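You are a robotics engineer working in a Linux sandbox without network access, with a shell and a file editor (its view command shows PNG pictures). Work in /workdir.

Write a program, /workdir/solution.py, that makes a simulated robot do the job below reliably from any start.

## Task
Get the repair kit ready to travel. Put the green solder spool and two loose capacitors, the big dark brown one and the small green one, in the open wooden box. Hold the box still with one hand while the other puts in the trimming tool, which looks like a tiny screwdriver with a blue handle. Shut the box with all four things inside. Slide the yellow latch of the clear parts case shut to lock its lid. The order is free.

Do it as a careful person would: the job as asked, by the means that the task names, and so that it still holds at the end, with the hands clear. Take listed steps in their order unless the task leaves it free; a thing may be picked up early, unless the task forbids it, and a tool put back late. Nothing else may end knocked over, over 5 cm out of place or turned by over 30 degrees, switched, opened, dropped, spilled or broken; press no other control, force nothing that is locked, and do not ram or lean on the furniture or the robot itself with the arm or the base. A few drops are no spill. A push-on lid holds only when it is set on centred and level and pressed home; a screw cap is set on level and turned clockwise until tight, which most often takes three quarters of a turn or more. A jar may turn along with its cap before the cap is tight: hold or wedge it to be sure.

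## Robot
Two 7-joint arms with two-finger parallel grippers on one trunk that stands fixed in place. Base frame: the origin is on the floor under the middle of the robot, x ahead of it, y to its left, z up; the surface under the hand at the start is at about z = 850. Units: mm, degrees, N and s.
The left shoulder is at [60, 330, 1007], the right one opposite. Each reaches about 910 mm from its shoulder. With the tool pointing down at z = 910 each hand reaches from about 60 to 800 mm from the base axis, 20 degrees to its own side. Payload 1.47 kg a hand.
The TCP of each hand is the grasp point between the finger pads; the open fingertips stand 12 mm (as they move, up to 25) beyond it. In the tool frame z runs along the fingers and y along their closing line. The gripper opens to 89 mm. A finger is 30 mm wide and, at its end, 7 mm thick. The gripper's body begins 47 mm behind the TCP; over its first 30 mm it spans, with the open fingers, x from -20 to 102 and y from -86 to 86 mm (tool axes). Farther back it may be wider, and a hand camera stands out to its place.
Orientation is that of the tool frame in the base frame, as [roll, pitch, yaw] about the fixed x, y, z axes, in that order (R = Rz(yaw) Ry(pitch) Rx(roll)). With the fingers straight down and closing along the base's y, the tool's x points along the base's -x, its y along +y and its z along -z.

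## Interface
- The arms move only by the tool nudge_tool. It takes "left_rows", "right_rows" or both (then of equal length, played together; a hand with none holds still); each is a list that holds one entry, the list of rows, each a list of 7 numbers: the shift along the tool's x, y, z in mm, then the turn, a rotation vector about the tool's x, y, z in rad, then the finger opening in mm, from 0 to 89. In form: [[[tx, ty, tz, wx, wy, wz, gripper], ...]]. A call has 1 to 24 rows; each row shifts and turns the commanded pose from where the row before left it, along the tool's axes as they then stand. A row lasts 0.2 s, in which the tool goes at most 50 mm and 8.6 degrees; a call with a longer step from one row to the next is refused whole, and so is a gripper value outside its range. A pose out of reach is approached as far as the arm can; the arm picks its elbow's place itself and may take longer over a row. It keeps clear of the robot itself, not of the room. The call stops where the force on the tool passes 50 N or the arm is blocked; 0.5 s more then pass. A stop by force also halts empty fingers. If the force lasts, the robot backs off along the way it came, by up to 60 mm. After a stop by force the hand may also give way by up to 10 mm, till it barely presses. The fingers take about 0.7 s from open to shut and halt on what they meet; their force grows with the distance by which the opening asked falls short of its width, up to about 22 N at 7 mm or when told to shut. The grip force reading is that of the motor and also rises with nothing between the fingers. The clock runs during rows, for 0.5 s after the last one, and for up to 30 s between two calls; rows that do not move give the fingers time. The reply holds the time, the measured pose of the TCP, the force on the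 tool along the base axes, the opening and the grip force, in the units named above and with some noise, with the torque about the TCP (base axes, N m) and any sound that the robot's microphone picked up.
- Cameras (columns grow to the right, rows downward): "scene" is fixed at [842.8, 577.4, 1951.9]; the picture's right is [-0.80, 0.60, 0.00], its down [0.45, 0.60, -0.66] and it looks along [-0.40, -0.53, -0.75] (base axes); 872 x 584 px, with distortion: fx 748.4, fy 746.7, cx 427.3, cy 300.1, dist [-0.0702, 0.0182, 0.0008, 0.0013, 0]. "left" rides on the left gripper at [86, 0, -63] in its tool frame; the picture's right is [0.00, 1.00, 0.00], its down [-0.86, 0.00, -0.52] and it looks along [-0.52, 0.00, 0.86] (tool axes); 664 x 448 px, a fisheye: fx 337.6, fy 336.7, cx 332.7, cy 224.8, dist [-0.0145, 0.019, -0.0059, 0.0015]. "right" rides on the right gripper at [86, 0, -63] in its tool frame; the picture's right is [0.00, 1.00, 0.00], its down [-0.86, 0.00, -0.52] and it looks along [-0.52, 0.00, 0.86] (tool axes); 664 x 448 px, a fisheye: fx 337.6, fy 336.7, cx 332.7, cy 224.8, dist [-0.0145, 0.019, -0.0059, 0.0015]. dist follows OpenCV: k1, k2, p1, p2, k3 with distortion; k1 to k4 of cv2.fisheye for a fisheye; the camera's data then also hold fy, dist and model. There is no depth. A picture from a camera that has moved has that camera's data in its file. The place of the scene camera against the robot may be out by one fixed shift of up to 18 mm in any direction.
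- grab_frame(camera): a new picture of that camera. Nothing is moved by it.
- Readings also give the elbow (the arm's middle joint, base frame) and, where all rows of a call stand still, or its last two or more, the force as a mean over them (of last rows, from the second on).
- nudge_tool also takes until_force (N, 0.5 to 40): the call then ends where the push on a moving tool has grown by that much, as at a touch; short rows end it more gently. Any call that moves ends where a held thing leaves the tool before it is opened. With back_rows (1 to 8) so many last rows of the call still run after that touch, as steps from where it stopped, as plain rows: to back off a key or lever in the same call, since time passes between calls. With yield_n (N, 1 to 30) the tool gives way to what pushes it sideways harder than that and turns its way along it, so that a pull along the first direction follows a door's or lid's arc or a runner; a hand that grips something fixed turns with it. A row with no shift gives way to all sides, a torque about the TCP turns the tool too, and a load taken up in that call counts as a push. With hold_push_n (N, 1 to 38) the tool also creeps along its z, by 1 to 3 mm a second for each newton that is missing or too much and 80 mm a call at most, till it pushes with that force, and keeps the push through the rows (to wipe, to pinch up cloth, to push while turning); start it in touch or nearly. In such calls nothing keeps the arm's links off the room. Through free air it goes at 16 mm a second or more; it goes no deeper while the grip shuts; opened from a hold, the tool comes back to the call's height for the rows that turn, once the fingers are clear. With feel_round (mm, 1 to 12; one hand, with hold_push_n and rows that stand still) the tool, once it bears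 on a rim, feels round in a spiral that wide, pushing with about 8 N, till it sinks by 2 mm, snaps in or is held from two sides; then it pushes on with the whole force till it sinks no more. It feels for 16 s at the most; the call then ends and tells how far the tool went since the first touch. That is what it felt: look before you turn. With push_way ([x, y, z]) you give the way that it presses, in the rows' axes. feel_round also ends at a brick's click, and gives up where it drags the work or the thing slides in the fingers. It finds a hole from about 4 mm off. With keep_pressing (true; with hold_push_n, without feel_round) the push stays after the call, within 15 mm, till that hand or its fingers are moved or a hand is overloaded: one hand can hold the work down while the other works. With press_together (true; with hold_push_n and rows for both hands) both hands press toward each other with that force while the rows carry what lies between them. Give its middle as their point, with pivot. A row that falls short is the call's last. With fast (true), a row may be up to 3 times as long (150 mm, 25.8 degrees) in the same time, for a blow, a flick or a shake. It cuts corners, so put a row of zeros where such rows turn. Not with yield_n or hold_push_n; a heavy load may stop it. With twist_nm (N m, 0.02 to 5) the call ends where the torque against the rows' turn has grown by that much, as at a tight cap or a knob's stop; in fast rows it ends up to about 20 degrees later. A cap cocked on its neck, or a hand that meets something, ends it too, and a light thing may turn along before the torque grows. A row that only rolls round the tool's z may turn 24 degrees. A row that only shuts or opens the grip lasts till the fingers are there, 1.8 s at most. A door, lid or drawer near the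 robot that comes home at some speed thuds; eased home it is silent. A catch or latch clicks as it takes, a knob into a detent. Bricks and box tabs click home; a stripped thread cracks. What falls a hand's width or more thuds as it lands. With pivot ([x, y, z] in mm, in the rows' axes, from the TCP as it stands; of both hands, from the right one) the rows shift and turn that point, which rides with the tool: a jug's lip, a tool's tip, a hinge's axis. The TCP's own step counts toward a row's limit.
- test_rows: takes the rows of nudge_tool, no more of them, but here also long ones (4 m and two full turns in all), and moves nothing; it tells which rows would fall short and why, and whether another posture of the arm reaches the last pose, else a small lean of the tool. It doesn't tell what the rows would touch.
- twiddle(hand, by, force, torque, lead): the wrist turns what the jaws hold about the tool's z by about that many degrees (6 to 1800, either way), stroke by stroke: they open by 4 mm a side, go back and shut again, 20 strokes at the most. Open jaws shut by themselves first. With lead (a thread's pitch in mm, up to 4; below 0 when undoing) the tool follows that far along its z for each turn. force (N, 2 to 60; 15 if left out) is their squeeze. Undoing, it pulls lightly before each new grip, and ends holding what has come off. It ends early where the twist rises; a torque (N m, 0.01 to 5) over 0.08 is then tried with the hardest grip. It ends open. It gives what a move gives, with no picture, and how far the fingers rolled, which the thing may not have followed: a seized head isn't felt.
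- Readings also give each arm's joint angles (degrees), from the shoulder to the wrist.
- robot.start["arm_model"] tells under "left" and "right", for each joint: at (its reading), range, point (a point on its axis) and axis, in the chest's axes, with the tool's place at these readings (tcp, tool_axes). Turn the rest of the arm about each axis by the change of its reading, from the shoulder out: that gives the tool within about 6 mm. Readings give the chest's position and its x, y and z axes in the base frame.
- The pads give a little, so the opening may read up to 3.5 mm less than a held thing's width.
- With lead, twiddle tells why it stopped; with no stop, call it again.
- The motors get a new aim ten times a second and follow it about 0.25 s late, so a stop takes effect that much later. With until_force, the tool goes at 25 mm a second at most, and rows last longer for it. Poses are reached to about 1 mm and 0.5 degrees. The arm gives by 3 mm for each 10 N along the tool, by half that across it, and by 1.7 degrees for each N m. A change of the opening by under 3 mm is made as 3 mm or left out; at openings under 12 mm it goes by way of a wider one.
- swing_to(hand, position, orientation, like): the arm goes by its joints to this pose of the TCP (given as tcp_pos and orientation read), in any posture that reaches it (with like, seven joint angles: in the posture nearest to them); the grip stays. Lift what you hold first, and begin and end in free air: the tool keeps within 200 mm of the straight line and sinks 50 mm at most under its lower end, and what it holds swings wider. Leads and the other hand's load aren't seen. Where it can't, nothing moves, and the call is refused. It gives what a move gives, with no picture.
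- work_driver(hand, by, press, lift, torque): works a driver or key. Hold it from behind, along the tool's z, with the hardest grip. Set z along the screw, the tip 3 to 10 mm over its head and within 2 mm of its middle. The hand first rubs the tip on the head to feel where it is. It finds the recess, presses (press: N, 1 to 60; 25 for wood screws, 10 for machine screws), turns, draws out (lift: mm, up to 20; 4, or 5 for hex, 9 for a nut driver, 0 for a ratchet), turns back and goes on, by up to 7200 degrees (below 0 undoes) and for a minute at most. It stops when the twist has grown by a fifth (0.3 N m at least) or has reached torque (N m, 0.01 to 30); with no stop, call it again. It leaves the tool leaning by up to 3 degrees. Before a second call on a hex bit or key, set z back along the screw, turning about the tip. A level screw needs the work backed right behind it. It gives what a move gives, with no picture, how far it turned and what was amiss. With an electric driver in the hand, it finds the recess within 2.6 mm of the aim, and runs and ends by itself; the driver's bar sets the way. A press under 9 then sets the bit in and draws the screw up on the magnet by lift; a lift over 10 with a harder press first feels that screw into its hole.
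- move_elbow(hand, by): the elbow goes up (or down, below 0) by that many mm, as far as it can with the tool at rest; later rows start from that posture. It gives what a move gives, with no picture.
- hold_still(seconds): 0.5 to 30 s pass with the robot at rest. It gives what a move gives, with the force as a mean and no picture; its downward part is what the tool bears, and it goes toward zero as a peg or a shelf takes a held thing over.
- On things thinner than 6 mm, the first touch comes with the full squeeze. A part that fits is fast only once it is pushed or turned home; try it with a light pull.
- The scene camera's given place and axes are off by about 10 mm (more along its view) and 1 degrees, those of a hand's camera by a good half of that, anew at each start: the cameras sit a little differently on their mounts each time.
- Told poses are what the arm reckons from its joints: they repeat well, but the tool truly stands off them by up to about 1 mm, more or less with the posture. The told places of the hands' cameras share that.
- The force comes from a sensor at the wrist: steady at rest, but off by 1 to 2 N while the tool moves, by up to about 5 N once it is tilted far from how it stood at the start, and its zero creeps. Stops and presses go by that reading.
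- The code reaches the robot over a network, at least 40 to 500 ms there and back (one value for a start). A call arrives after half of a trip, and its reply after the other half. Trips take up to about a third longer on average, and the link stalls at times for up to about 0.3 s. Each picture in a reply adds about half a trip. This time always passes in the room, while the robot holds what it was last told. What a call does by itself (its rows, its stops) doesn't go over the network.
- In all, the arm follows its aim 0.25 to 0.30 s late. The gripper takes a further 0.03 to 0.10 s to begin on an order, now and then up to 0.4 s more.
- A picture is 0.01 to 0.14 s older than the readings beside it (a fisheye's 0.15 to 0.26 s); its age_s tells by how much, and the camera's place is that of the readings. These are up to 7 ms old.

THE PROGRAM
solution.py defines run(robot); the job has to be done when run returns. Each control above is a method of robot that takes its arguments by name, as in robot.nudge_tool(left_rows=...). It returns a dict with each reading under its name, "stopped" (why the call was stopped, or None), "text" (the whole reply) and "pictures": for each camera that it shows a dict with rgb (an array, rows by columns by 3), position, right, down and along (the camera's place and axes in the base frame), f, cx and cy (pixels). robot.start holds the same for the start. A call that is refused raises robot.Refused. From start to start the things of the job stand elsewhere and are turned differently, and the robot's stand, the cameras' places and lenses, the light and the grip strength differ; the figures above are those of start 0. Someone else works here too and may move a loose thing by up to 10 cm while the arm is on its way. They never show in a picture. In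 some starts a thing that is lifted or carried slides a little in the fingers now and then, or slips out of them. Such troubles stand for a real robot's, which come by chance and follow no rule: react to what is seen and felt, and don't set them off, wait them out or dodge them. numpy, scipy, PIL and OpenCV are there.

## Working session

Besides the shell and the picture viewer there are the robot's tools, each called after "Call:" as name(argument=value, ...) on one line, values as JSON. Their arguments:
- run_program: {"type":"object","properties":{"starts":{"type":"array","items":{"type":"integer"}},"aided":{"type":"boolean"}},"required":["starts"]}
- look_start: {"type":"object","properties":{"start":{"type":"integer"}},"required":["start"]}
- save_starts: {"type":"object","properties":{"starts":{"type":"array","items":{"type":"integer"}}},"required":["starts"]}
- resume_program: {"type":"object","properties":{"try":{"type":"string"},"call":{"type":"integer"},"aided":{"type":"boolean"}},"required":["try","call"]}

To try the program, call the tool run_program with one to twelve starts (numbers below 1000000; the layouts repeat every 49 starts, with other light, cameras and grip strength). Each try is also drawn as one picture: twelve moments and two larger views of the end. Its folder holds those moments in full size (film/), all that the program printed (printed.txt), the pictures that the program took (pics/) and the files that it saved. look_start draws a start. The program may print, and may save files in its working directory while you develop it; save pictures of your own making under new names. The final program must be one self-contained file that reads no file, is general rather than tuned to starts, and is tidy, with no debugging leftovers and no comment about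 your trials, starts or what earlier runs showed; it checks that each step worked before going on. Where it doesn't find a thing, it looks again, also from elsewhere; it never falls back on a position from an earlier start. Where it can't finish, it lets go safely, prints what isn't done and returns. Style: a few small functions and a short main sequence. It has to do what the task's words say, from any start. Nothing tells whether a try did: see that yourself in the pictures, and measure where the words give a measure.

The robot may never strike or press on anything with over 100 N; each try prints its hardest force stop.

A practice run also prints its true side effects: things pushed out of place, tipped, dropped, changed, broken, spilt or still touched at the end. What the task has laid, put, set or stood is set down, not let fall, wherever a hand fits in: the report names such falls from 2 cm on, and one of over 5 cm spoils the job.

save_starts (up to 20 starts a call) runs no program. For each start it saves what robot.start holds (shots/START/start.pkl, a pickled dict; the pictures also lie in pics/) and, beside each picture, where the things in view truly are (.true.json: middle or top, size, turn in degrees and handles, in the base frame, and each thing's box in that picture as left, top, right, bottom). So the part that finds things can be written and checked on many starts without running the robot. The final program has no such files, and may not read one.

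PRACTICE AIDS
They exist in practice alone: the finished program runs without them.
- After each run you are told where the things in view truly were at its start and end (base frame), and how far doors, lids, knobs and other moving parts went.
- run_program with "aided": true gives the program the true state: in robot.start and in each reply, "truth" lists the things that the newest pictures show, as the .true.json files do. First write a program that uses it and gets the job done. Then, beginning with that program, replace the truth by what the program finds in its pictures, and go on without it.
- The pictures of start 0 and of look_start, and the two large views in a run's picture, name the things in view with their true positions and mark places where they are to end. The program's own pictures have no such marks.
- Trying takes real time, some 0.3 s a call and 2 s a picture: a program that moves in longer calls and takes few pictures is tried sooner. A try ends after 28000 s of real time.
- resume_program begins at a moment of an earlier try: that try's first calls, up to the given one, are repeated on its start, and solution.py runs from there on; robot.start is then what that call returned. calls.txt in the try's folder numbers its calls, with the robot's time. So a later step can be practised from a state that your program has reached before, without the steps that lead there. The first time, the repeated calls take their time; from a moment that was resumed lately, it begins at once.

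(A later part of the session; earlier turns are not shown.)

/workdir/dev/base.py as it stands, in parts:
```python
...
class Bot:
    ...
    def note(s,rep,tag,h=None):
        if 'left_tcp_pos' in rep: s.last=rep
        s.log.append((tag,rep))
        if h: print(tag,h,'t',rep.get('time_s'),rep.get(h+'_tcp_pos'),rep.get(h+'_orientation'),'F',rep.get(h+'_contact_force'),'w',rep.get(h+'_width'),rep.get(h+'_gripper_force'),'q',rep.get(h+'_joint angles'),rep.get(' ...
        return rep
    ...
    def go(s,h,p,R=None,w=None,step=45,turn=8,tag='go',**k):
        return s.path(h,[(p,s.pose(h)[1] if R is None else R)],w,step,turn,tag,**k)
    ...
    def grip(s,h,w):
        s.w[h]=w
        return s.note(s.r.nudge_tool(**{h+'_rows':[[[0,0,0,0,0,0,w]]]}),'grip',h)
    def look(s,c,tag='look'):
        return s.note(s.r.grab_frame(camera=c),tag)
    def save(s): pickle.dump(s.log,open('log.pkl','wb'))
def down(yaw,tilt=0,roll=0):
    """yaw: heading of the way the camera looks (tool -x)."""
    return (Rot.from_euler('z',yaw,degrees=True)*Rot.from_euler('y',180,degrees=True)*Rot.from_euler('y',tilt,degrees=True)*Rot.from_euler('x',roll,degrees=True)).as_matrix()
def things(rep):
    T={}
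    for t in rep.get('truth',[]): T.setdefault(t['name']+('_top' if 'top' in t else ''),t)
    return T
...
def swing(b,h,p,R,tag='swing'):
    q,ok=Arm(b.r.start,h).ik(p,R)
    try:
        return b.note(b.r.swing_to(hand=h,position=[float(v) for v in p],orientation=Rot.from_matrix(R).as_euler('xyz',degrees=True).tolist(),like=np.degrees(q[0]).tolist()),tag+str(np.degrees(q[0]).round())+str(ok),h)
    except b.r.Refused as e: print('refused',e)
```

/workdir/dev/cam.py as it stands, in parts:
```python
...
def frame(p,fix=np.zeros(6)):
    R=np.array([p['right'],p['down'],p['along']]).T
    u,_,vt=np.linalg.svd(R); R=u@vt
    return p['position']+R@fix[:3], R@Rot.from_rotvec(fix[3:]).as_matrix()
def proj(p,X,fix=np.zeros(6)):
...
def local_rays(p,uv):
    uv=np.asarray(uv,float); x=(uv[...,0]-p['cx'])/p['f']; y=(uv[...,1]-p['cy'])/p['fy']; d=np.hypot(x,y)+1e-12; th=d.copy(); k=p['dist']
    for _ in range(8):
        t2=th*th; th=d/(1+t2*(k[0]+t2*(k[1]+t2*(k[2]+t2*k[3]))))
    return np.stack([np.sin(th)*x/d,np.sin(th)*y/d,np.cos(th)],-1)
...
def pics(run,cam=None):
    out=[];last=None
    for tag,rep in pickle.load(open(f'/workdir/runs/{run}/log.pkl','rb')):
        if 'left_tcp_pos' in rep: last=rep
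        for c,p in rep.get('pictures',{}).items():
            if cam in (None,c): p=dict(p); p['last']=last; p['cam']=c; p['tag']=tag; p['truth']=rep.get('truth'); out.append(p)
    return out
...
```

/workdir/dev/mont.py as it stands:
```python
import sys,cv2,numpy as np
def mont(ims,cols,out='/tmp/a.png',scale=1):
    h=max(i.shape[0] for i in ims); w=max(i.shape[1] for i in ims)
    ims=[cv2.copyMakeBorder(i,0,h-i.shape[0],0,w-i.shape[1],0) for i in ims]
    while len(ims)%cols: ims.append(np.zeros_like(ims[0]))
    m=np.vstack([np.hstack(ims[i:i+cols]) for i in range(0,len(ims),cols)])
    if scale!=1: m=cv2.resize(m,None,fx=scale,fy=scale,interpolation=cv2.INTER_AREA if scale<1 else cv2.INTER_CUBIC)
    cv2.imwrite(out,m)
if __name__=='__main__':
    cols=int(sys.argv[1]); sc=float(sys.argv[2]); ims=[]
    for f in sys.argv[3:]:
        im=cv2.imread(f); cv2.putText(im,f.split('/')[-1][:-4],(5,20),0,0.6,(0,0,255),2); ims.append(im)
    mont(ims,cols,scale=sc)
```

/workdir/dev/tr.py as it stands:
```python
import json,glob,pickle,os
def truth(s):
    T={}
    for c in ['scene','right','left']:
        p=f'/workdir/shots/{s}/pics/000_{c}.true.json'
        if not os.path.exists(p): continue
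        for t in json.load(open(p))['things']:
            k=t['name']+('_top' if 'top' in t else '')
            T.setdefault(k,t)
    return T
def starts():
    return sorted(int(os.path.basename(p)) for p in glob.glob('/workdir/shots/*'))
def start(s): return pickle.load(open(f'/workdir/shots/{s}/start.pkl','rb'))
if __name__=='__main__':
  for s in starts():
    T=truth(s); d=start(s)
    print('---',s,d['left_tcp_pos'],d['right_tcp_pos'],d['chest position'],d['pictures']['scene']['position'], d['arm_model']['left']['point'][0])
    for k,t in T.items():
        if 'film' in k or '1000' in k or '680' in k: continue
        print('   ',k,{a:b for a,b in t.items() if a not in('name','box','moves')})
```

View /tmp/a.png

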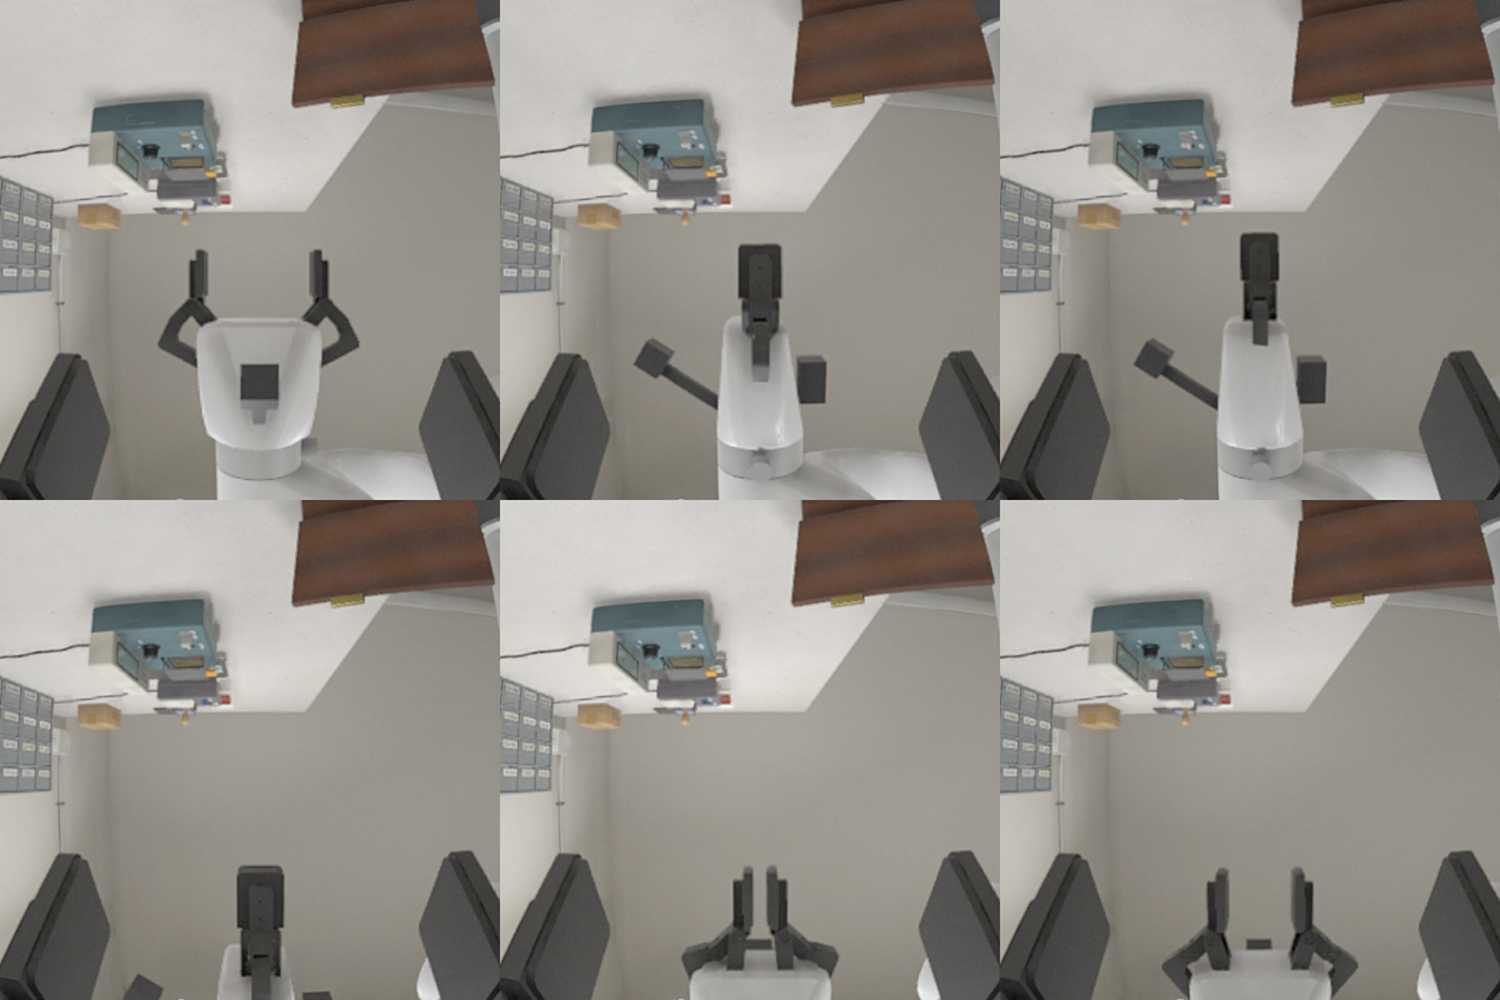

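View /tmp/b.png

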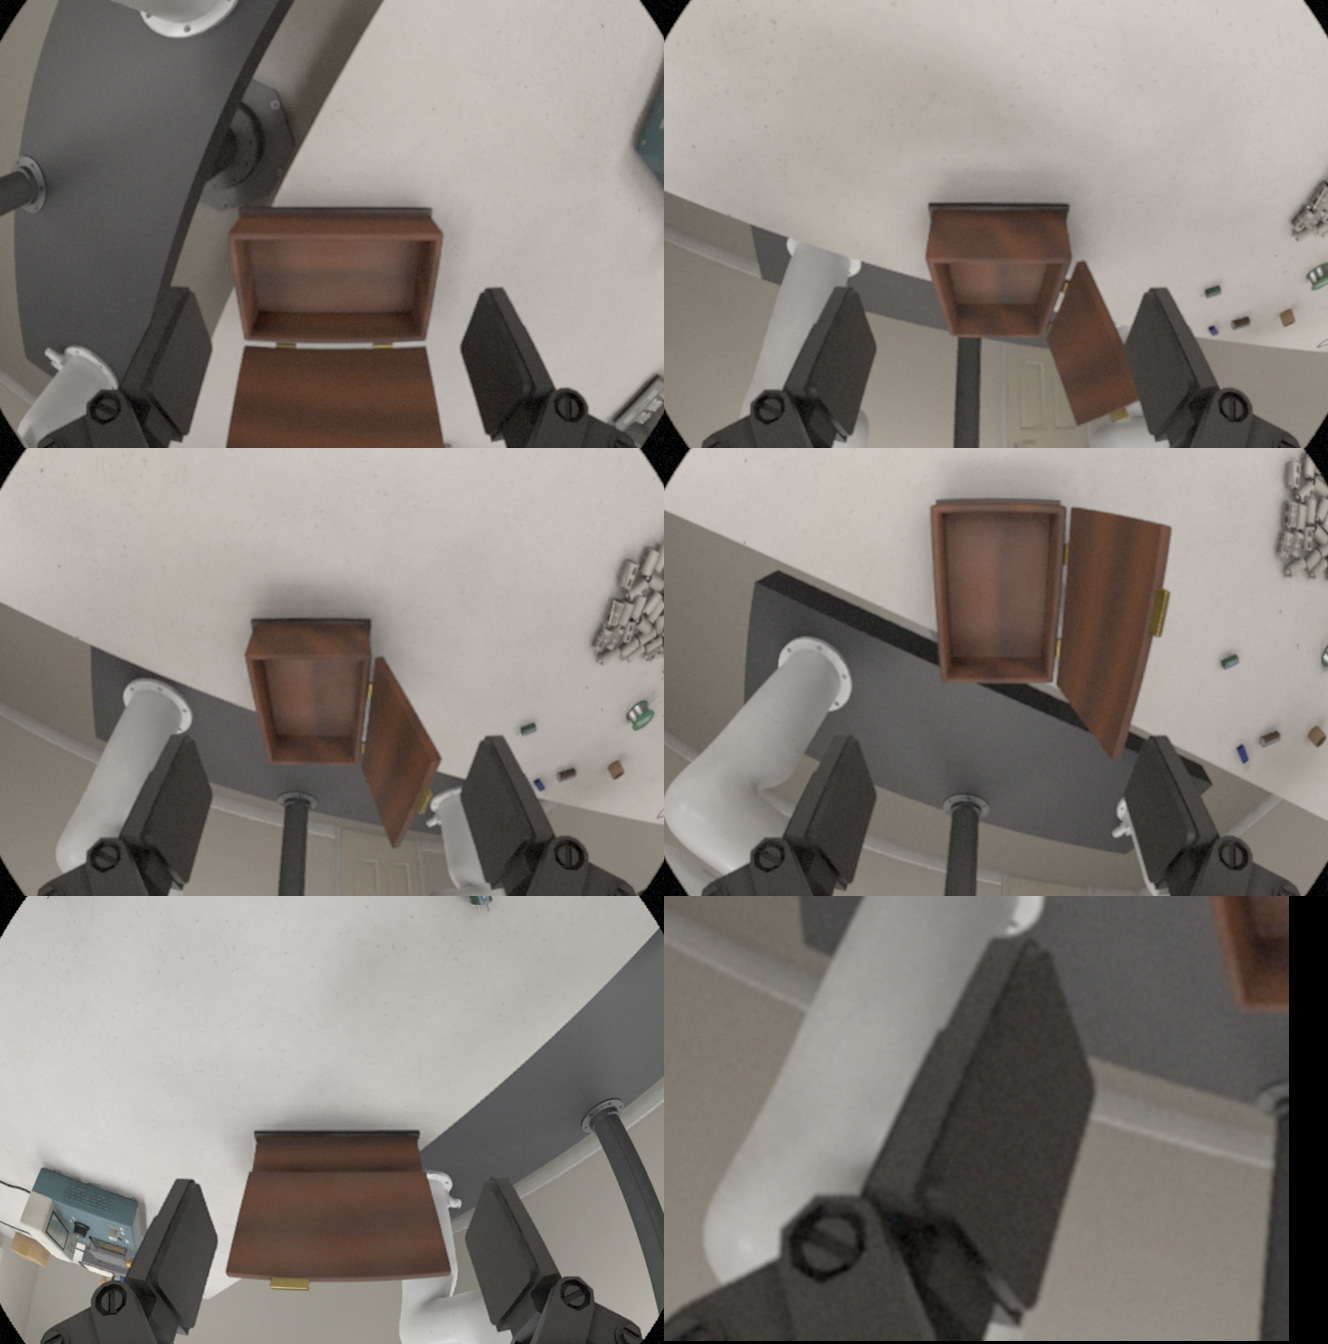

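```bash
cd /workdir/dev; cat > fitlib.py <<'E'
from cam import *
from scipy.spatial import ConvexHull
import itertools
def cuboid(x,y,z): return np.array(list(itertools.product(x,y,z)),float)
def rz(a): return Rot.from_euler('z',a,degrees=True).as_matrix()
def ry(a): return Rot.from_euler('y',a,degrees=True).as_matrix()
def sdist(parts,c,R,rays):
    """signed angular distance (px) of rays (camera frame) to the silhouette of convex parts"""
    out=[]
    for V in parts:
        Y=(V-c)@R; m=Y.mean(0); m/=np.linalg.norm(m); Y=Y/(Y@m)[:,None]
        u=np.cross(m,[0.3,0.9,0.1]); u/=np.linalg.norm(u); v=np.cross(m,u)
        h=Y[ConvexHull(np.stack([Y@u,Y@v],1)).vertices]
        n=np.cross(np.roll(h,-1,0),h); n/=np.linalg.norm(n,axis=1)[:,None]
        out.append((rays@n.T).max(1))
    return 337*np.min(out,0)
def balance(p):
    im=p['rgb'].astype(np.float32)+2
    g=im.sum(2); sat=(im.max(2)-im.min(2))/im.max(2)
    sel=(g>np.percentile(g,60))&(sat<0.3)
    return im/np.median(im[sel],0)
def contour(soft,keep=None,minarea=300,up=3):
    m=(cv2.resize(soft.astype(np.float32),None,fx=up,fy=up,interpolation=cv2.INTER_LINEAR)>0).astype(np.uint8)
    cs=[c[:,0] for c in cv2.findContours(m,cv2.RETR_EXTERNAL,cv2.CHAIN_APPROX_NONE)[0] if cv2.contourArea(c)>minarea*up*up]
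    c=(np.vstack(cs)[::up]+.5)/up-.5
    ok=(c[:,0]>2)&(c[:,1]>2)&(c[:,0]<soft.shape[1]-3)&(c[:,1]<soft.shape[0]-3)
    return c[ok]
E
cat > boxfit.py <<'E'
from fitlib import *; from tr import *; from mont import mont
np.set_printoptions(precision=2,suppress=True,linewidth=150)
L=pics('004_start0','left')+[start(0)['pictures']['left']]+pics('006_start0','left')
R=pics('006_start0','right'); R=[R[0],R[-1]]
def brown(p):
    b=balance(p); b=cv2.GaussianBlur(b,(0,0),0.7)
    return np.minimum((b[...,0]-b[...,1])/(b.sum(2)+.1)-0.075, 0.6-b.mean(2))
def parts(x):
    cx,cy,yaw,bx,by,z0,l0,l1,ly,t0,t1=x
    body=cuboid([-bx,bx],[-by,by],[z0,46]); lid=cuboid([l0,l1],[-ly,ly],[t0,t1])@ry(-105).T+[-48,0,46]
    return [v@rz(yaw).T+[cx,cy,850] for v in(body,lid)]
D=[(p,contour(brown(p),minarea=2000)) for p in L+R]
D=[(p,c,local_rays(p,c)) for p,c in D]
def res(x):
    r=[]
    for i,(p,c,rays) in enumerate(D):
        f=(x[11:17] if i<len(L) else x[17:23])*[1,1,1,.01,.01,.01]
        r.append(sdist(parts(x[:11]),*frame(p,f),rays)-x[23])
    return np.concatenate(r+[(x[:3]-[327,164,118.1])*[5,5,5],x[11:23]/np.tile([6,6,6,1,1,1],2)])
x=np.r_[327,164,118,46,71,4,2,95,71,0,7,np.zeros(13)]
for fs in(8,3,1): s=least_squares(res,x,loss='cauchy',f_scale=fs); x=s.x; print(x,np.median(abs(s.fun)))
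pickle.dump({'left':x[11:17]*[1,1,1,.01,.01,.01],'right':x[17:23]*[1,1,1,.01,.01,.01]},open('fix0.pkl','wb'))
ims=[]
for i,(p,c,rays) in enumerate(D):
    f=(x[11:17] if i<len(L) else x[17:23])*[1,1,1,.01,.01,.01]
    d=sdist(parts(x[:11]),*frame(p,f),rays)-x[23]; print(i,np.median(abs(d)))
    im=p['rgb'][...,::-1].copy()
    for (u,v),e in zip(c,d): im[int(v+.5),int(u+.5)]=(0,255,0) if abs(e)<1 else (0,0,255) if e>0 else (255,0,0)
    ims.append(im)
mont(ims,3,scale=.7)
E
python3 boxfit.py
```

```text
[325.98 163.68 117.85  45.68  70.93   6.42   4.56  96.26  70.42   0.25   5.1   -2.28   4.07   3.82  -0.12   0.55   0.    -1.12   6.56   2.81   0.21
  -0.69   0.21  -0.04] 0.5136963013935991
[325.96 163.68 117.87  45.61  70.87   6.44   4.71  96.02  70.35   0.28   5.21  -2.36   4.25   3.8   -0.07   0.58   0.02  -1.54   6.38   2.96   0.18
  -0.53   0.17   0.02] 0.4725568967636909
[325.97 163.74 117.88  45.55  70.81   6.36   4.76  95.84  70.34   0.44   5.37  -2.31   4.44   3.77   0.01   0.57   0.06  -2.27   6.16   3.16   0.14
  -0.26   0.13   0.03] 0.4290158167820098
0 0.5202310735519722
1 0.4161043933905296
2 0.3032089734849101
3 0.5379350684450879
4 0.4591934131290559
5 0.493857713958428
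6 0.44628640826894794
7 0.28667227097131825
8 0.27892824794733684
```

View /tmp/a.png

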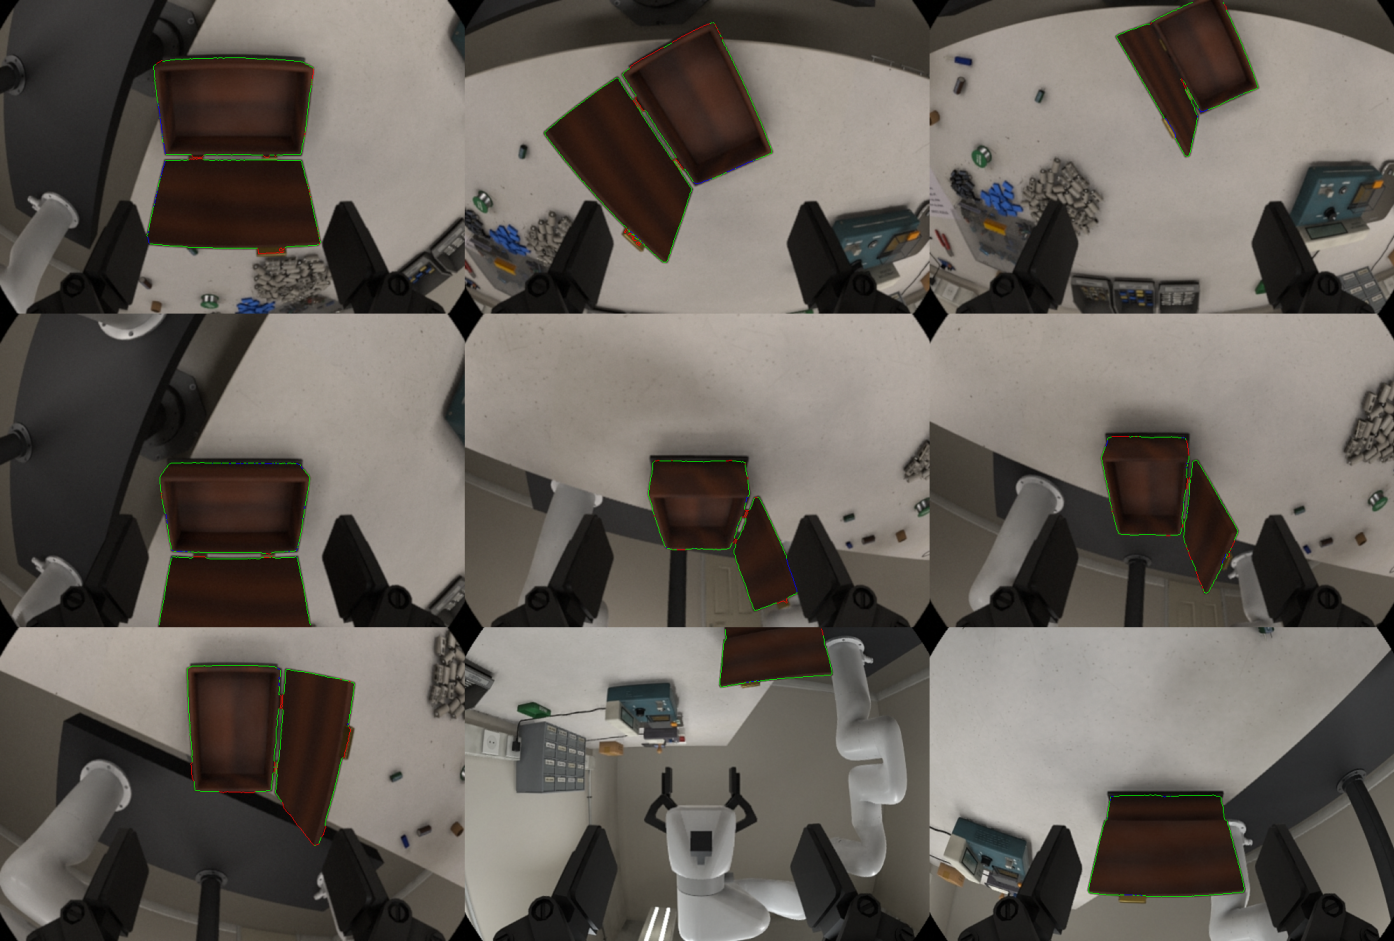

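```bash
cd /workdir/dev; cat >> fitlib.py <<'E'
def rect(p,f,o,u,v,ur,vr,s=3,grid=10,gam=.6):
    a=np.arange(ur[0],ur[1],1/s); b=np.arange(vr[0],vr[1],1/s)
    X=np.asarray(o,float)+a[None,:,None]*np.asarray(u)+b[:,None,None]*np.asarray(v)
    uv=proj(p,X,f).astype(np.float32); im=cv2.remap(p['rgb'],uv[...,0],uv[...,1],cv2.INTER_CUBIC)
    im=(255*(im/255.)**gam).astype(np.uint8)[...,::-1].copy()
    for x in range(-300,300,grid):
        for y in range(-400,400,grid):
            if ur[0]<=x<ur[1] and vr[0]<=y<vr[1]:
                cv2.circle(im,(round((x-ur[0])*s),round((y-vr[0])*s)),2 if x%50==0 and y%50==0 else 1,(0,0,255) if x==0 or y==0 else (255,255,0),-1)
    return im
E
python3 - <<'E'
from fitlib import *; from mont import mont
F=pickle.load(open('fix0.pkl','rb'))
L=pics('006_start0','left'); R=pics('006_start0','right'); R4=pics('004_start0','right')
B=rz(117.9); c=np.array([326.3,163.8,850])
ims=[rect(L[3],F['left'],c+[0,0,46],B[:,1],B[:,0],(-85,85),(-60,60),3.5)]
Ld=B@ry(-105); pv=c+B@[-48,0,46]
ims.append(rect(R[-1],F['right'],pv+Ld@[0,0,5.5],Ld[:,1],Ld[:,0],(-85,85),(-5,115),3.5))
ims.append(rect(L[1],F['left'],c+B@[0,-30,46],B[:,0],[0,0,-1],(-110,60),(-120,0),3.5))
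d=rz(-14.5)
ims.append(rect(R4[1],F['right'],[674,-299,910],d[:,1],d[:,0],(-85,85),(-60,60),3.5))
mont(ims,2)
ims=[]
for i in (0,1,2):
    p=R[i]; l=p['last']; T=Rot.from_euler('xyz',l['left_orientation'],degrees=True).as_matrix()
    ims.append(rect(p,F['right'],l['left_tcp_pos'],T[:,1] if i==0 else T[:,0],T[:,2],(-120,120),(-300,40),2))
mont(ims,3,'/tmp/b.png')
E
```

```text
(no output)
```

View /tmp/a.png

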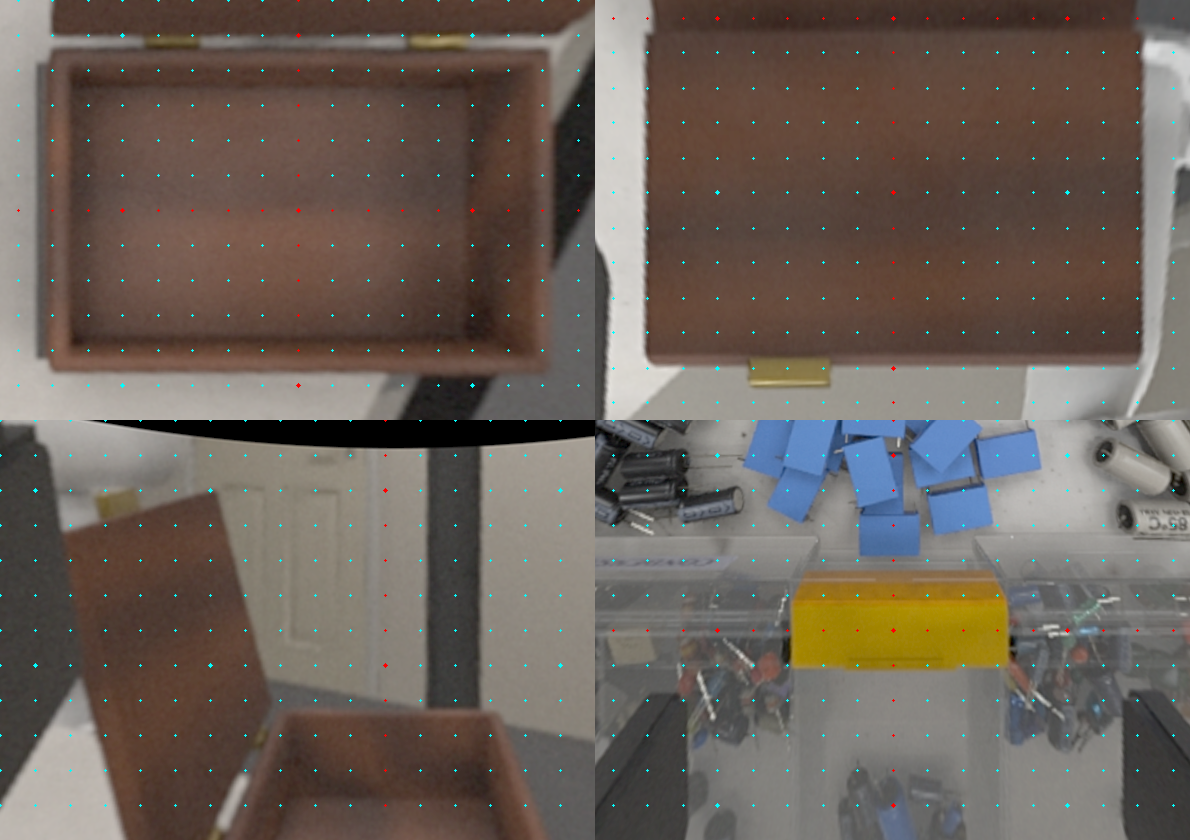

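View /tmp/b.png

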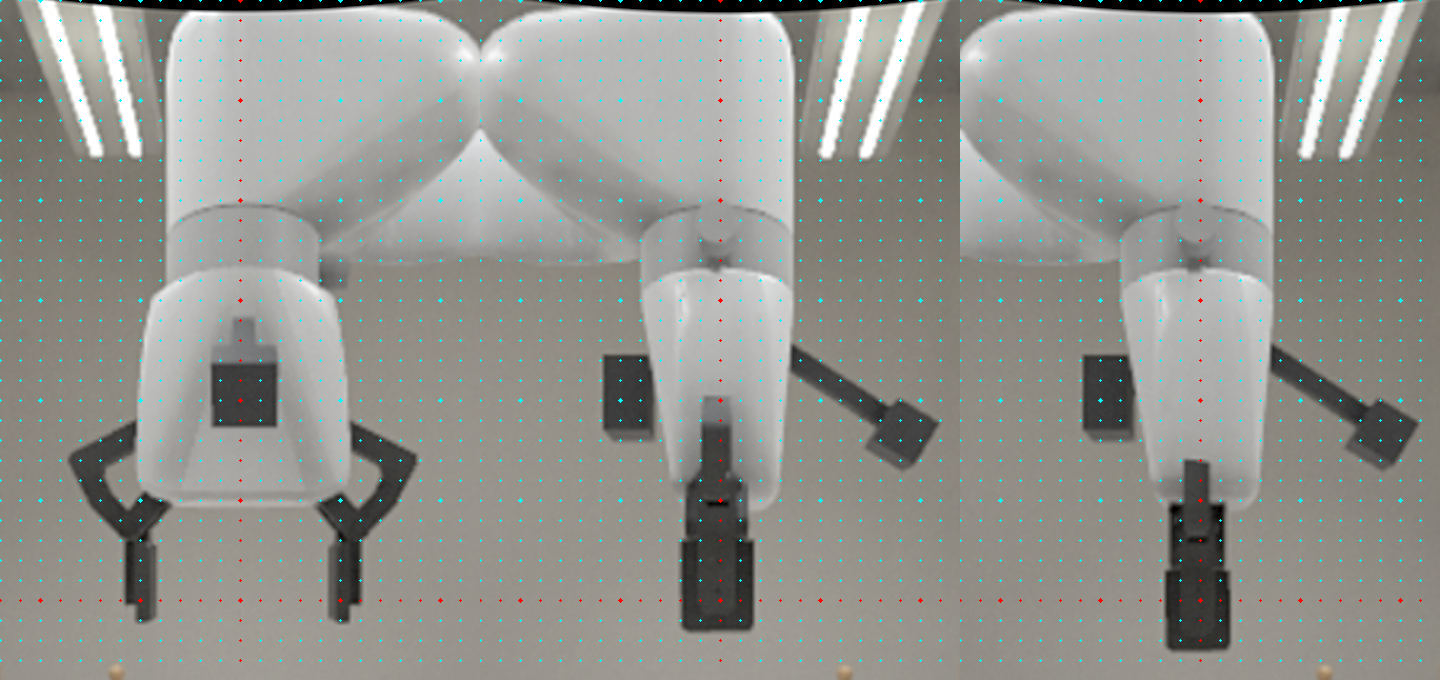

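```bash
cd /workdir
cat dev/base.py > solution.py; cat >> solution.py <<'E'
def st(rep,h):
    T=things(rep); g=lambda k,f:T.get(k,{}).get(f)
    print('   >>',rep[h+'_tcp_pos'],'F',rep[h+'_contact_force'],rep['stopped'],'lid',g('wooden box lid','now'),'box',g('wooden box','centre'),g('wooden box','yaw'),'latch',g('case latch','now'),g('case latch','centre'),[l for l in rep['text'].split('\n') if not l.startswith(('left','right','chest','time'))])
def run(robot):
    import sys; sys.stdout=open('out.txt','w',buffering=1)
    b=Bot(robot); T=things(robot.start)
    c=np.array([326.5,164,850.]); yaw=118
    B=Rot.from_euler('z',yaw,degrees=True).as_matrix()
    R=down(yaw+90)
    b.grip('left',40)
    swing(b,'left',c+B@[-75,10,200],R); b.look('scene')
    b.go('left',c+B@[-75,10,145],R)
    for x in range(-65,30,8):
        st(b.go('left',c+B@[x,10,145],R),'left')
        if x%3==0: b.look('scene')
    b.go('left',c+B@[20,10,220],R); b.look('left'); st(robot.hold_still(seconds=1),'left')
    d=Rot.from_euler('z',-14.5,degrees=True).as_matrix(); l=np.array([674,-299,0.])
    b.grip('right',20); R=down(-14.5)
    swing(b,'right',l+d@[-35,0,990],R); b.look('right')
    b.go('right',l+d@[-35,0,925],R); b.look('right')
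    for x in range(-27,-2,3):
        r=b.go('right',l+d@[x,0,925],R,until_force=15); st(r,'right')
        if r['stopped']: break
    b.look('right')
    b.go('right',l+d@[-35,0,925],R); b.go('right',l+d@[-10,0,990],R); b.look('right'); b.look('scene')
    b.save()
E
```

```text
(no output)
```

Call:
run_program(starts=[0], aided=true)

```text
start 0: the program ran to its end; ended at 41 s after 42 calls; force stops 0; side effects: none; picture: runs/007_start0/film.png
truly, at the start (base frame, mm): solder spool middle [502.0, -281.0, 861.0], turned -26.0 degrees; wooden box top [327.0, 164.0, 860.0], turned 118.0 degrees; 4700 microfarad radial capacitor middle [347.0, -290.0, 859.0], turned -46.0 degrees; wooden box middle [327.0, 164.0, 873.0], turned 118.0 degrees; 470 microfarad 50 volt radial capacitor middle [385.0, -97.0, 856.0], turned 144.0 degrees; trimming tool middle [293.0, -282.0, 854.0], turned -109.0 degrees; wooden box lid middle [357.0, 108.0, 942.0], turned to 105.0 degrees (shut 0.0, open 105.0); case latch middle [674.0, -299.0, 907.0], slid to 0.0 (shut 12.0, open 0.0); empty label core middle [400.0, -410.0, 863.0], turned -90.0 degrees; film capacitor middle [586.0, -244.0, 854.0], turned -136.0 degrees; 1000 microfarad axial capacitor middle [573.0, -169.0, 857.0], turned -26.0 degrees; film capacitor middle [593.0, -277.0, 854.0], turned -3.0 degrees; 1000 microfarad axial capacitor middle [550.0, -134.0, 857.0], turned -14.0 degrees; 680 microfarad radial capacitor middle [551.0, -390.0, 856.0], turned -95.0 degrees; 1000 microfarad axial capacitor middle [592.0, -185.0, 860.0], turned 46.0 degrees; 680 microfarad radial capacitor middle [567.0, -382.0, 856.0], turned -82.0 degrees
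truly, at the end (base frame, mm): solder spool middle [502.0, -281.0, 861.0], turned -26.0 degrees; wooden box top [327.0, 164.0, 860.0], turned 118.0 degrees; 4700 microfarad radial capacitor middle [347.0, -290.0, 859.0], turned -46.0 degrees; wooden box middle [327.0, 164.0, 873.0], turned 118.0 degrees; 470 microfarad 50 volt radial capacitor middle [385.0, -97.0, 856.0], turned 144.0 degrees; trimming tool middle [293.0, -282.0, 854.0], turned -109.0 degrees; wooden box lid middle [327.0, 164.0, 900.0], turned to -0.0 degrees (shut 0.0, open 105.0); case latch middle [695.0, -304.0, 907.0], slid to 0.0 (shut 12.0, open 0.0); film capacitor middle [640.0, -304.0, 861.0], turned -180.0 degrees; film capacitor middle [632.0, -268.0, 861.0], turned 123.0 degrees; film capacitor middle [668.0, -301.0, 854.0], turned 75.0 degrees; film capacitor middle [620.0, -294.0, 861.0], turned -109.0 degrees; film capacitor middle [648.0, -300.0, 854.0], turned 166.0 degrees; film capacitor middle [619.0, -324.0, 861.0], turned 150.0 degrees; film capacitor middle [665.0, -268.0, 854.0], turned 86.0 degrees; film capacitor middle [648.0, -271.0, 854.0], turned -93.0 degrees
truly, parts that move: wooden box lid turns from 0 (shut) to 105 (open) degrees: 105 at the start, -0 to 105 on the way, -0 at the end; case latch slides from 12 (shut) to 0 (open) mm: 0 at the start, 0 to 0 on the way, 0 at the end
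```

```bash
cd /workdir/runs; d=$(ls -d * | tail -1); echo $d; grep '>>' $d/out.txt | cut -c1-260; ls $d/pics | grep png | tr '\n' ' '
```

```text
007_start0
   >> [348.5, 101.6, 994.3] F [-0.1, 0.2, 0.0] None lid 105.0 box [327.0, 164.0, 873.0] 118.0 latch 0.0 [674.0, -299.0, 907.0] []
   >> [344.8, 108.7, 995.8] F [0.1, 0.1, -0.2] None lid 103.6 box [327.0, 164.0, 873.0] 118.0 latch 0.0 [674.0, -299.0, 907.0] []
   >> [340.7, 115.7, 994.8] F [0.3, 0.1, 0.3] None lid 98.5 box [327.0, 164.0, 873.0] 118.0 latch 0.0 [674.0, -299.0, 907.0] []
   >> [337.1, 123.6, 995.1] F [0.2, 0.5, 0.3] None lid 93.2 box [327.0, 164.0, 873.0] 118.0 latch 0.0 [674.0, -299.0, 907.0] []
   >> [332.9, 130.5, 995.2] F [-0.4, 0.1, -0.1] None lid 87.8 box [327.0, 164.0, 873.0] 118.0 latch 0.0 [674.0, -299.0, 907.0] []
   >> [329.5, 137.6, 994.7] F [0.0, 0.0, 0.2] None lid 82.1 box [327.0, 164.0, 873.0] 118.0 latch 0.0 [674.0, -299.0, 907.0] []
   >> [325.9, 144.2, 994.7] F [-0.2, 0.1, 0.2] None lid 57.4 box [327.0, 164.0, 873.0] 118.0 latch 0.0 [674.0, -299.0, 907.0] []
   >> [321.8, 150.7, 995.7] F [-0.2, 0.5, 0.1] None lid -0.0 box [327.0, 164.0, 873.0] 118.0 latch 0.0 [674.0, -299.0, 907.0] ['heard: thud']
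   >> [318.0, 158.8, 994.4] F [0.3, 0.4, 0.2] None lid -0.0 box [327.0, 164.0, 873.0] 118.0 latch 0.0 [674.0, -299.0, 907.0] []
   >> [314.4, 165.1, 995.5] F [0.3, 0.6, 0.0] None lid -0.0 box [327.0, 164.0, 873.0] 118.0 latch 0.0 [674.0, -299.0, 907.0] []
   >> [310.5, 172.5, 994.3] F [0.4, 0.3, 0.2] None lid -0.0 box [327.0, 164.0, 873.0] 118.0 latch 0.0 [674.0, -299.0, 907.0] []
   >> [306.6, 180.1, 994.9] F [-0.1, 0.0, 0.1] None lid -0.0 box [327.0, 164.0, 873.0] 118.0 latch 0.0 [674.0, -299.0, 907.0] []
   >> [308.4, 176.9, 1070.4] F [0.0, 0.3, -0.4] None lid -0.0 box [327.0, 164.0, 873.0] 118.0 latch 0.0 [674.0, -299.0, 907.0] []
   >> [648.1, -292.4, 924.9] F [-0.1, -0.2, 0.1] None lid -0.0 box [327.0, 164.0, 873.0] 118.0 latch 0.0 [674.0, -299.0, 907.0] []
   >> [650.2, -292.1, 925.1] F [-1.9, 0.3, 0.2] None lid -0.0 box [327.0, 164.0, 873.0] 118.0 latch 0.0 [674.0, -299.0, 907.0] []
   >> [654.1, -294.2, 925.2] F [-1.6, 0.2, 0.2] None lid -0.0 box [327.0, 164.0, 873.0] 118.0 latch -0.0 [678.0, -301.0, 907.0] []
   >> [656.0, -294.3, 925.2] F [-1.8, 0.6, 0.0] None lid -0.0 box [327.0, 164.0, 873.0] 118.0 latch 0.0 [680.0, -301.0, 907.0] []
   >> [659.9, -295.7, 924.4] F [-1.6, 0.2, 0.9] None lid -0.0 box [327.0, 164.0, 873.0] 118.0 latch 0.0 [684.0, -302.0, 907.0] []
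   >> [662.5, -295.4, 924.9] F [-1.1, 0.2, -0.2] None lid -0.0 box [327.0, 164.0, 873.0] 118.0 latch 0.0 [687.0, -302.0, 907.0] []
   >> [664.7, -296.6, 925.0] F [-1.6, 0.9, 0.0] None lid -0.0 box [327.0, 164.0, 873.0] 118.0 latch 0.0 [689.0, -303.0, 907.0] []
   >> [668.4, -298.3, 925.1] F [-1.6, 1.0, 0.0] None lid -0.0 box [327.0, 164.0, 873.0] 118.0 latch 0.0 [693.0, -304.0, 907.0] []
   >> [670.9, -298.0, 925.4] F [-1.3, 0.2, 0.1] None lid -0.0 box [327.0, 164.0, 873.0] 118.0 latch 0.0 [695.0, -304.0, 907.0] []
000_left.png 000_right.png 000_scene.png 004_scene.png 008_scene.png 012_scene.png 016_scene.png 020_scene.png 023_left.png 028_right.png 030_right.png 042_right.png 045_right.png 046_scene.png 
```

```bash
cd /workdir/dev; python3 - <<'E'
from fitlib import *; from mont import mont; from tr import *
def g(im): return (255*(im/255.)**0.7).astype(np.uint8)[...,::-1]
R=pics('007_start0','right')
ims=[g(R[1]['rgb']),g(R[3]['rgb'])]
for s in (23,17,7,4):
    p=start(s)['pictures']['scene']; u,v=proj(p,truth(s)['case latch']['centre']).astype(int)
    im=cv2.copyMakeBorder(p['rgb'],200,200,200,200,0)[v+200-56:v+200+56,u+200-83:u+200+83]
    ims.append(cv2.resize(g(im),None,fx=4,fy=4,interpolation=cv2.INTER_CUBIC))
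mont(ims,2)
E
```

```text
(no output)
```

View /tmp/a.png

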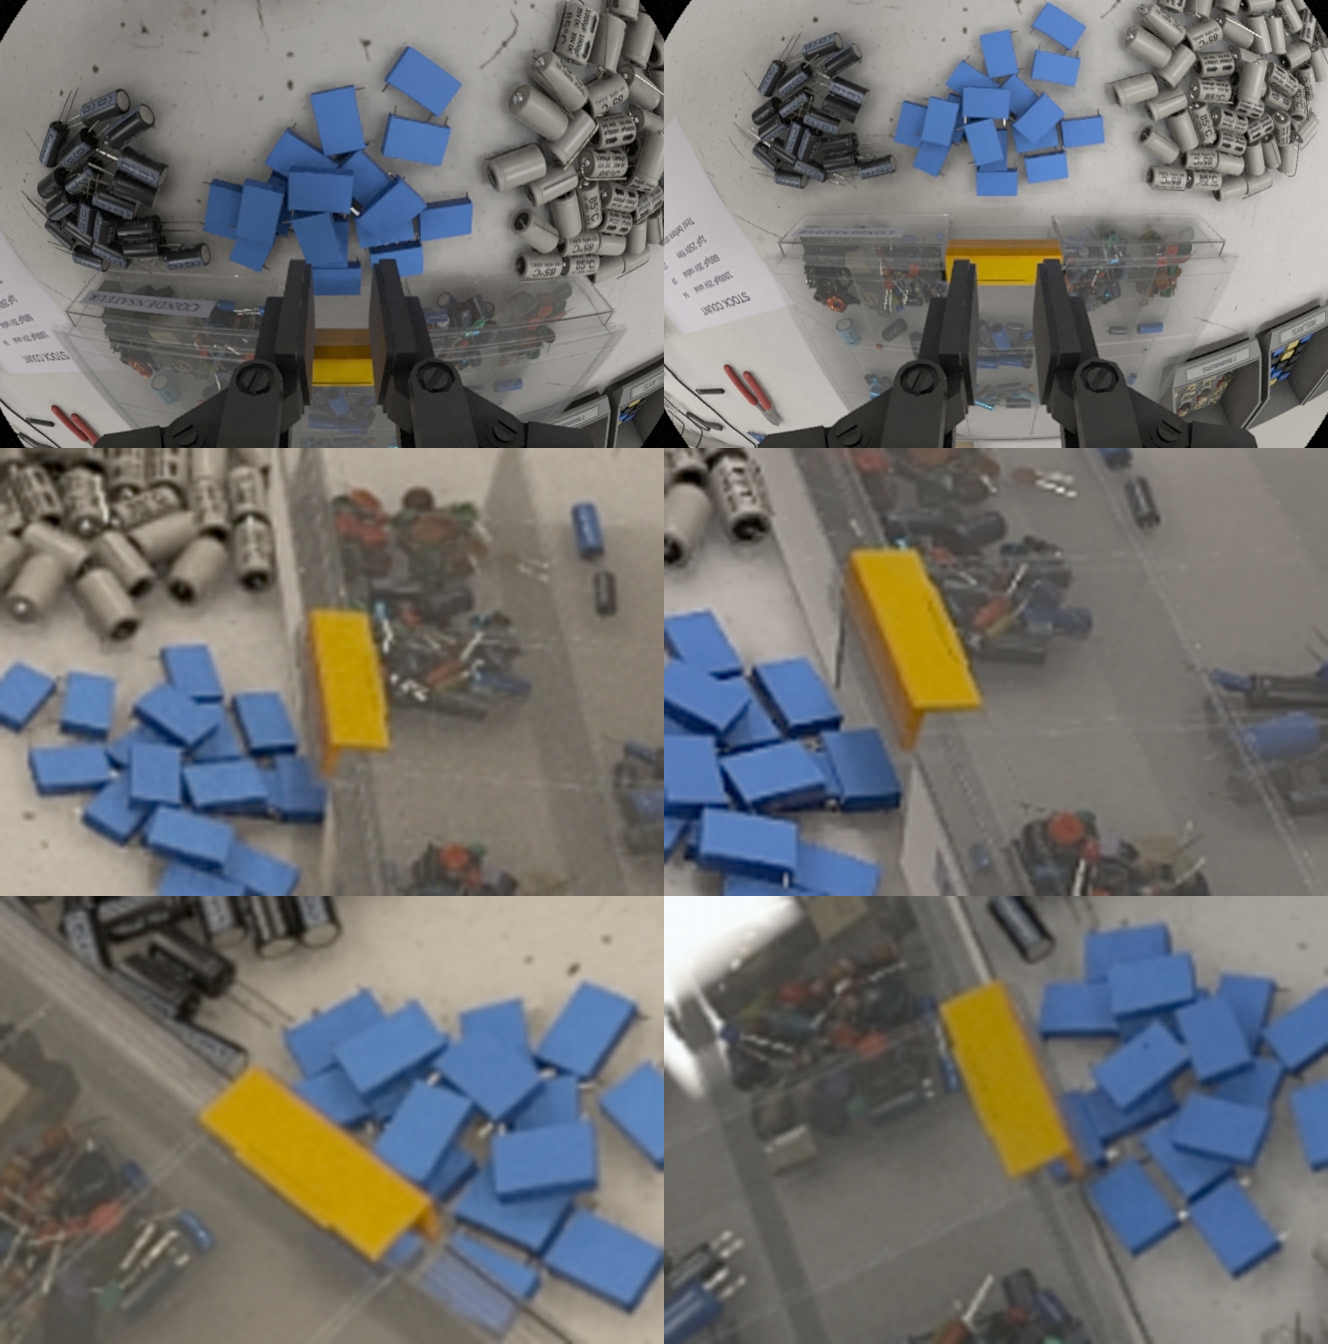

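```bash
cd /workdir; cat >> dev/base.py <<'E'
def st(rep,h):
    T=things(rep); g=lambda k,f:T.get(k,{}).get(f)
    print('   >>',rep[h+'_tcp_pos'],'F',rep[h+'_contact_force'],rep['stopped'],'lid',g('wooden box lid','now'),'box',g('wooden box','centre'),g('wooden box','yaw'),'latch',g('case latch','now'),g('case latch','centre'),[l for l in rep['text'].split('\n') if not l.startswith(('left','right','chest','time'))])
def tip(w): return -29.9+55*np.sqrt(1-((w-18)/110)**2)
E
cat dev/base.py > solution.py; cat >> solution.py <<'E'
def run(robot):
    import sys; sys.stdout=open('out.txt','w',buffering=1)
    b=Bot(robot); T=things(robot.start)
    d=Rot.from_euler('z',-14.5,degrees=True).as_matrix(); l=np.array([674,-299,0.])
    b.grip('right',20); R=down(-14.5)
    swing(b,'right',l+d@[0,0,990],R); b.look('right')
    b.go('right',l+d@[0,0,942],R)
    st(b.go('right',l+d@[0,0,928],R,until_force=4,step=2),'right')
    st(b.note(robot.nudge_tool(right_rows=[[[0,0,0,0,0,0,20]]*5],hold_push_n=12),'press','right'),'right')
    for i in range(9):
        st(b.note(robot.nudge_tool(right_rows=[[[-1,0,0,0,0,0,20]]*2],hold_push_n=12),'drag','right'),'right')
    b.look('right')
    b.go('right',l+d@[10,0,990],R); b.look('right'); b.look('scene'); st(b.last,'right')
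    c=np.array([326.5,164,850.]); yaw=118
    B=Rot.from_euler('z',yaw,degrees=True).as_matrix()
    def key(a,tilt,w,s,off):
        R=B@Rot.from_euler('y',tilt,degrees=True).as_matrix()@down(90)
        P=c+B@[-48+104*np.cos(np.radians(a)),-30,46+104*np.sin(np.radians(a))]
        front=R[:,1]*np.sign(R[:,1]@B[:,0])
        return P-front*(w/2-off)-R[:,2]*(tip(w)-s),R
    b.grip('left',26)
    p,R=key(105,-5,26,18,9)
    swing(b,'left',p-R[:,2]*50,R); b.look('left')
    b.go('left',p,R)
    for a in [90,80,70,60,50,40,30,20,15,10,6,3,0,-3]:
        tilt=np.interp(a,[0,20,105],[30,30,-5]); w=np.interp(a,[20,70],[44,26]); s=np.interp(a,[10,70],[8,18])
        p,R=key(a,tilt,w,s,0)
        st(b.go('left',p,R,w=w,step=6),'left')
        if a in(70,40,10,0): b.look('left')
    st(b.go('left',p+B@[15,0,0],R,step=2),'left')
    st(b.go('left',p+B@[30,0,70],R),'left'); b.look('left')
    b.save()
E
```

```text
(no output)
```

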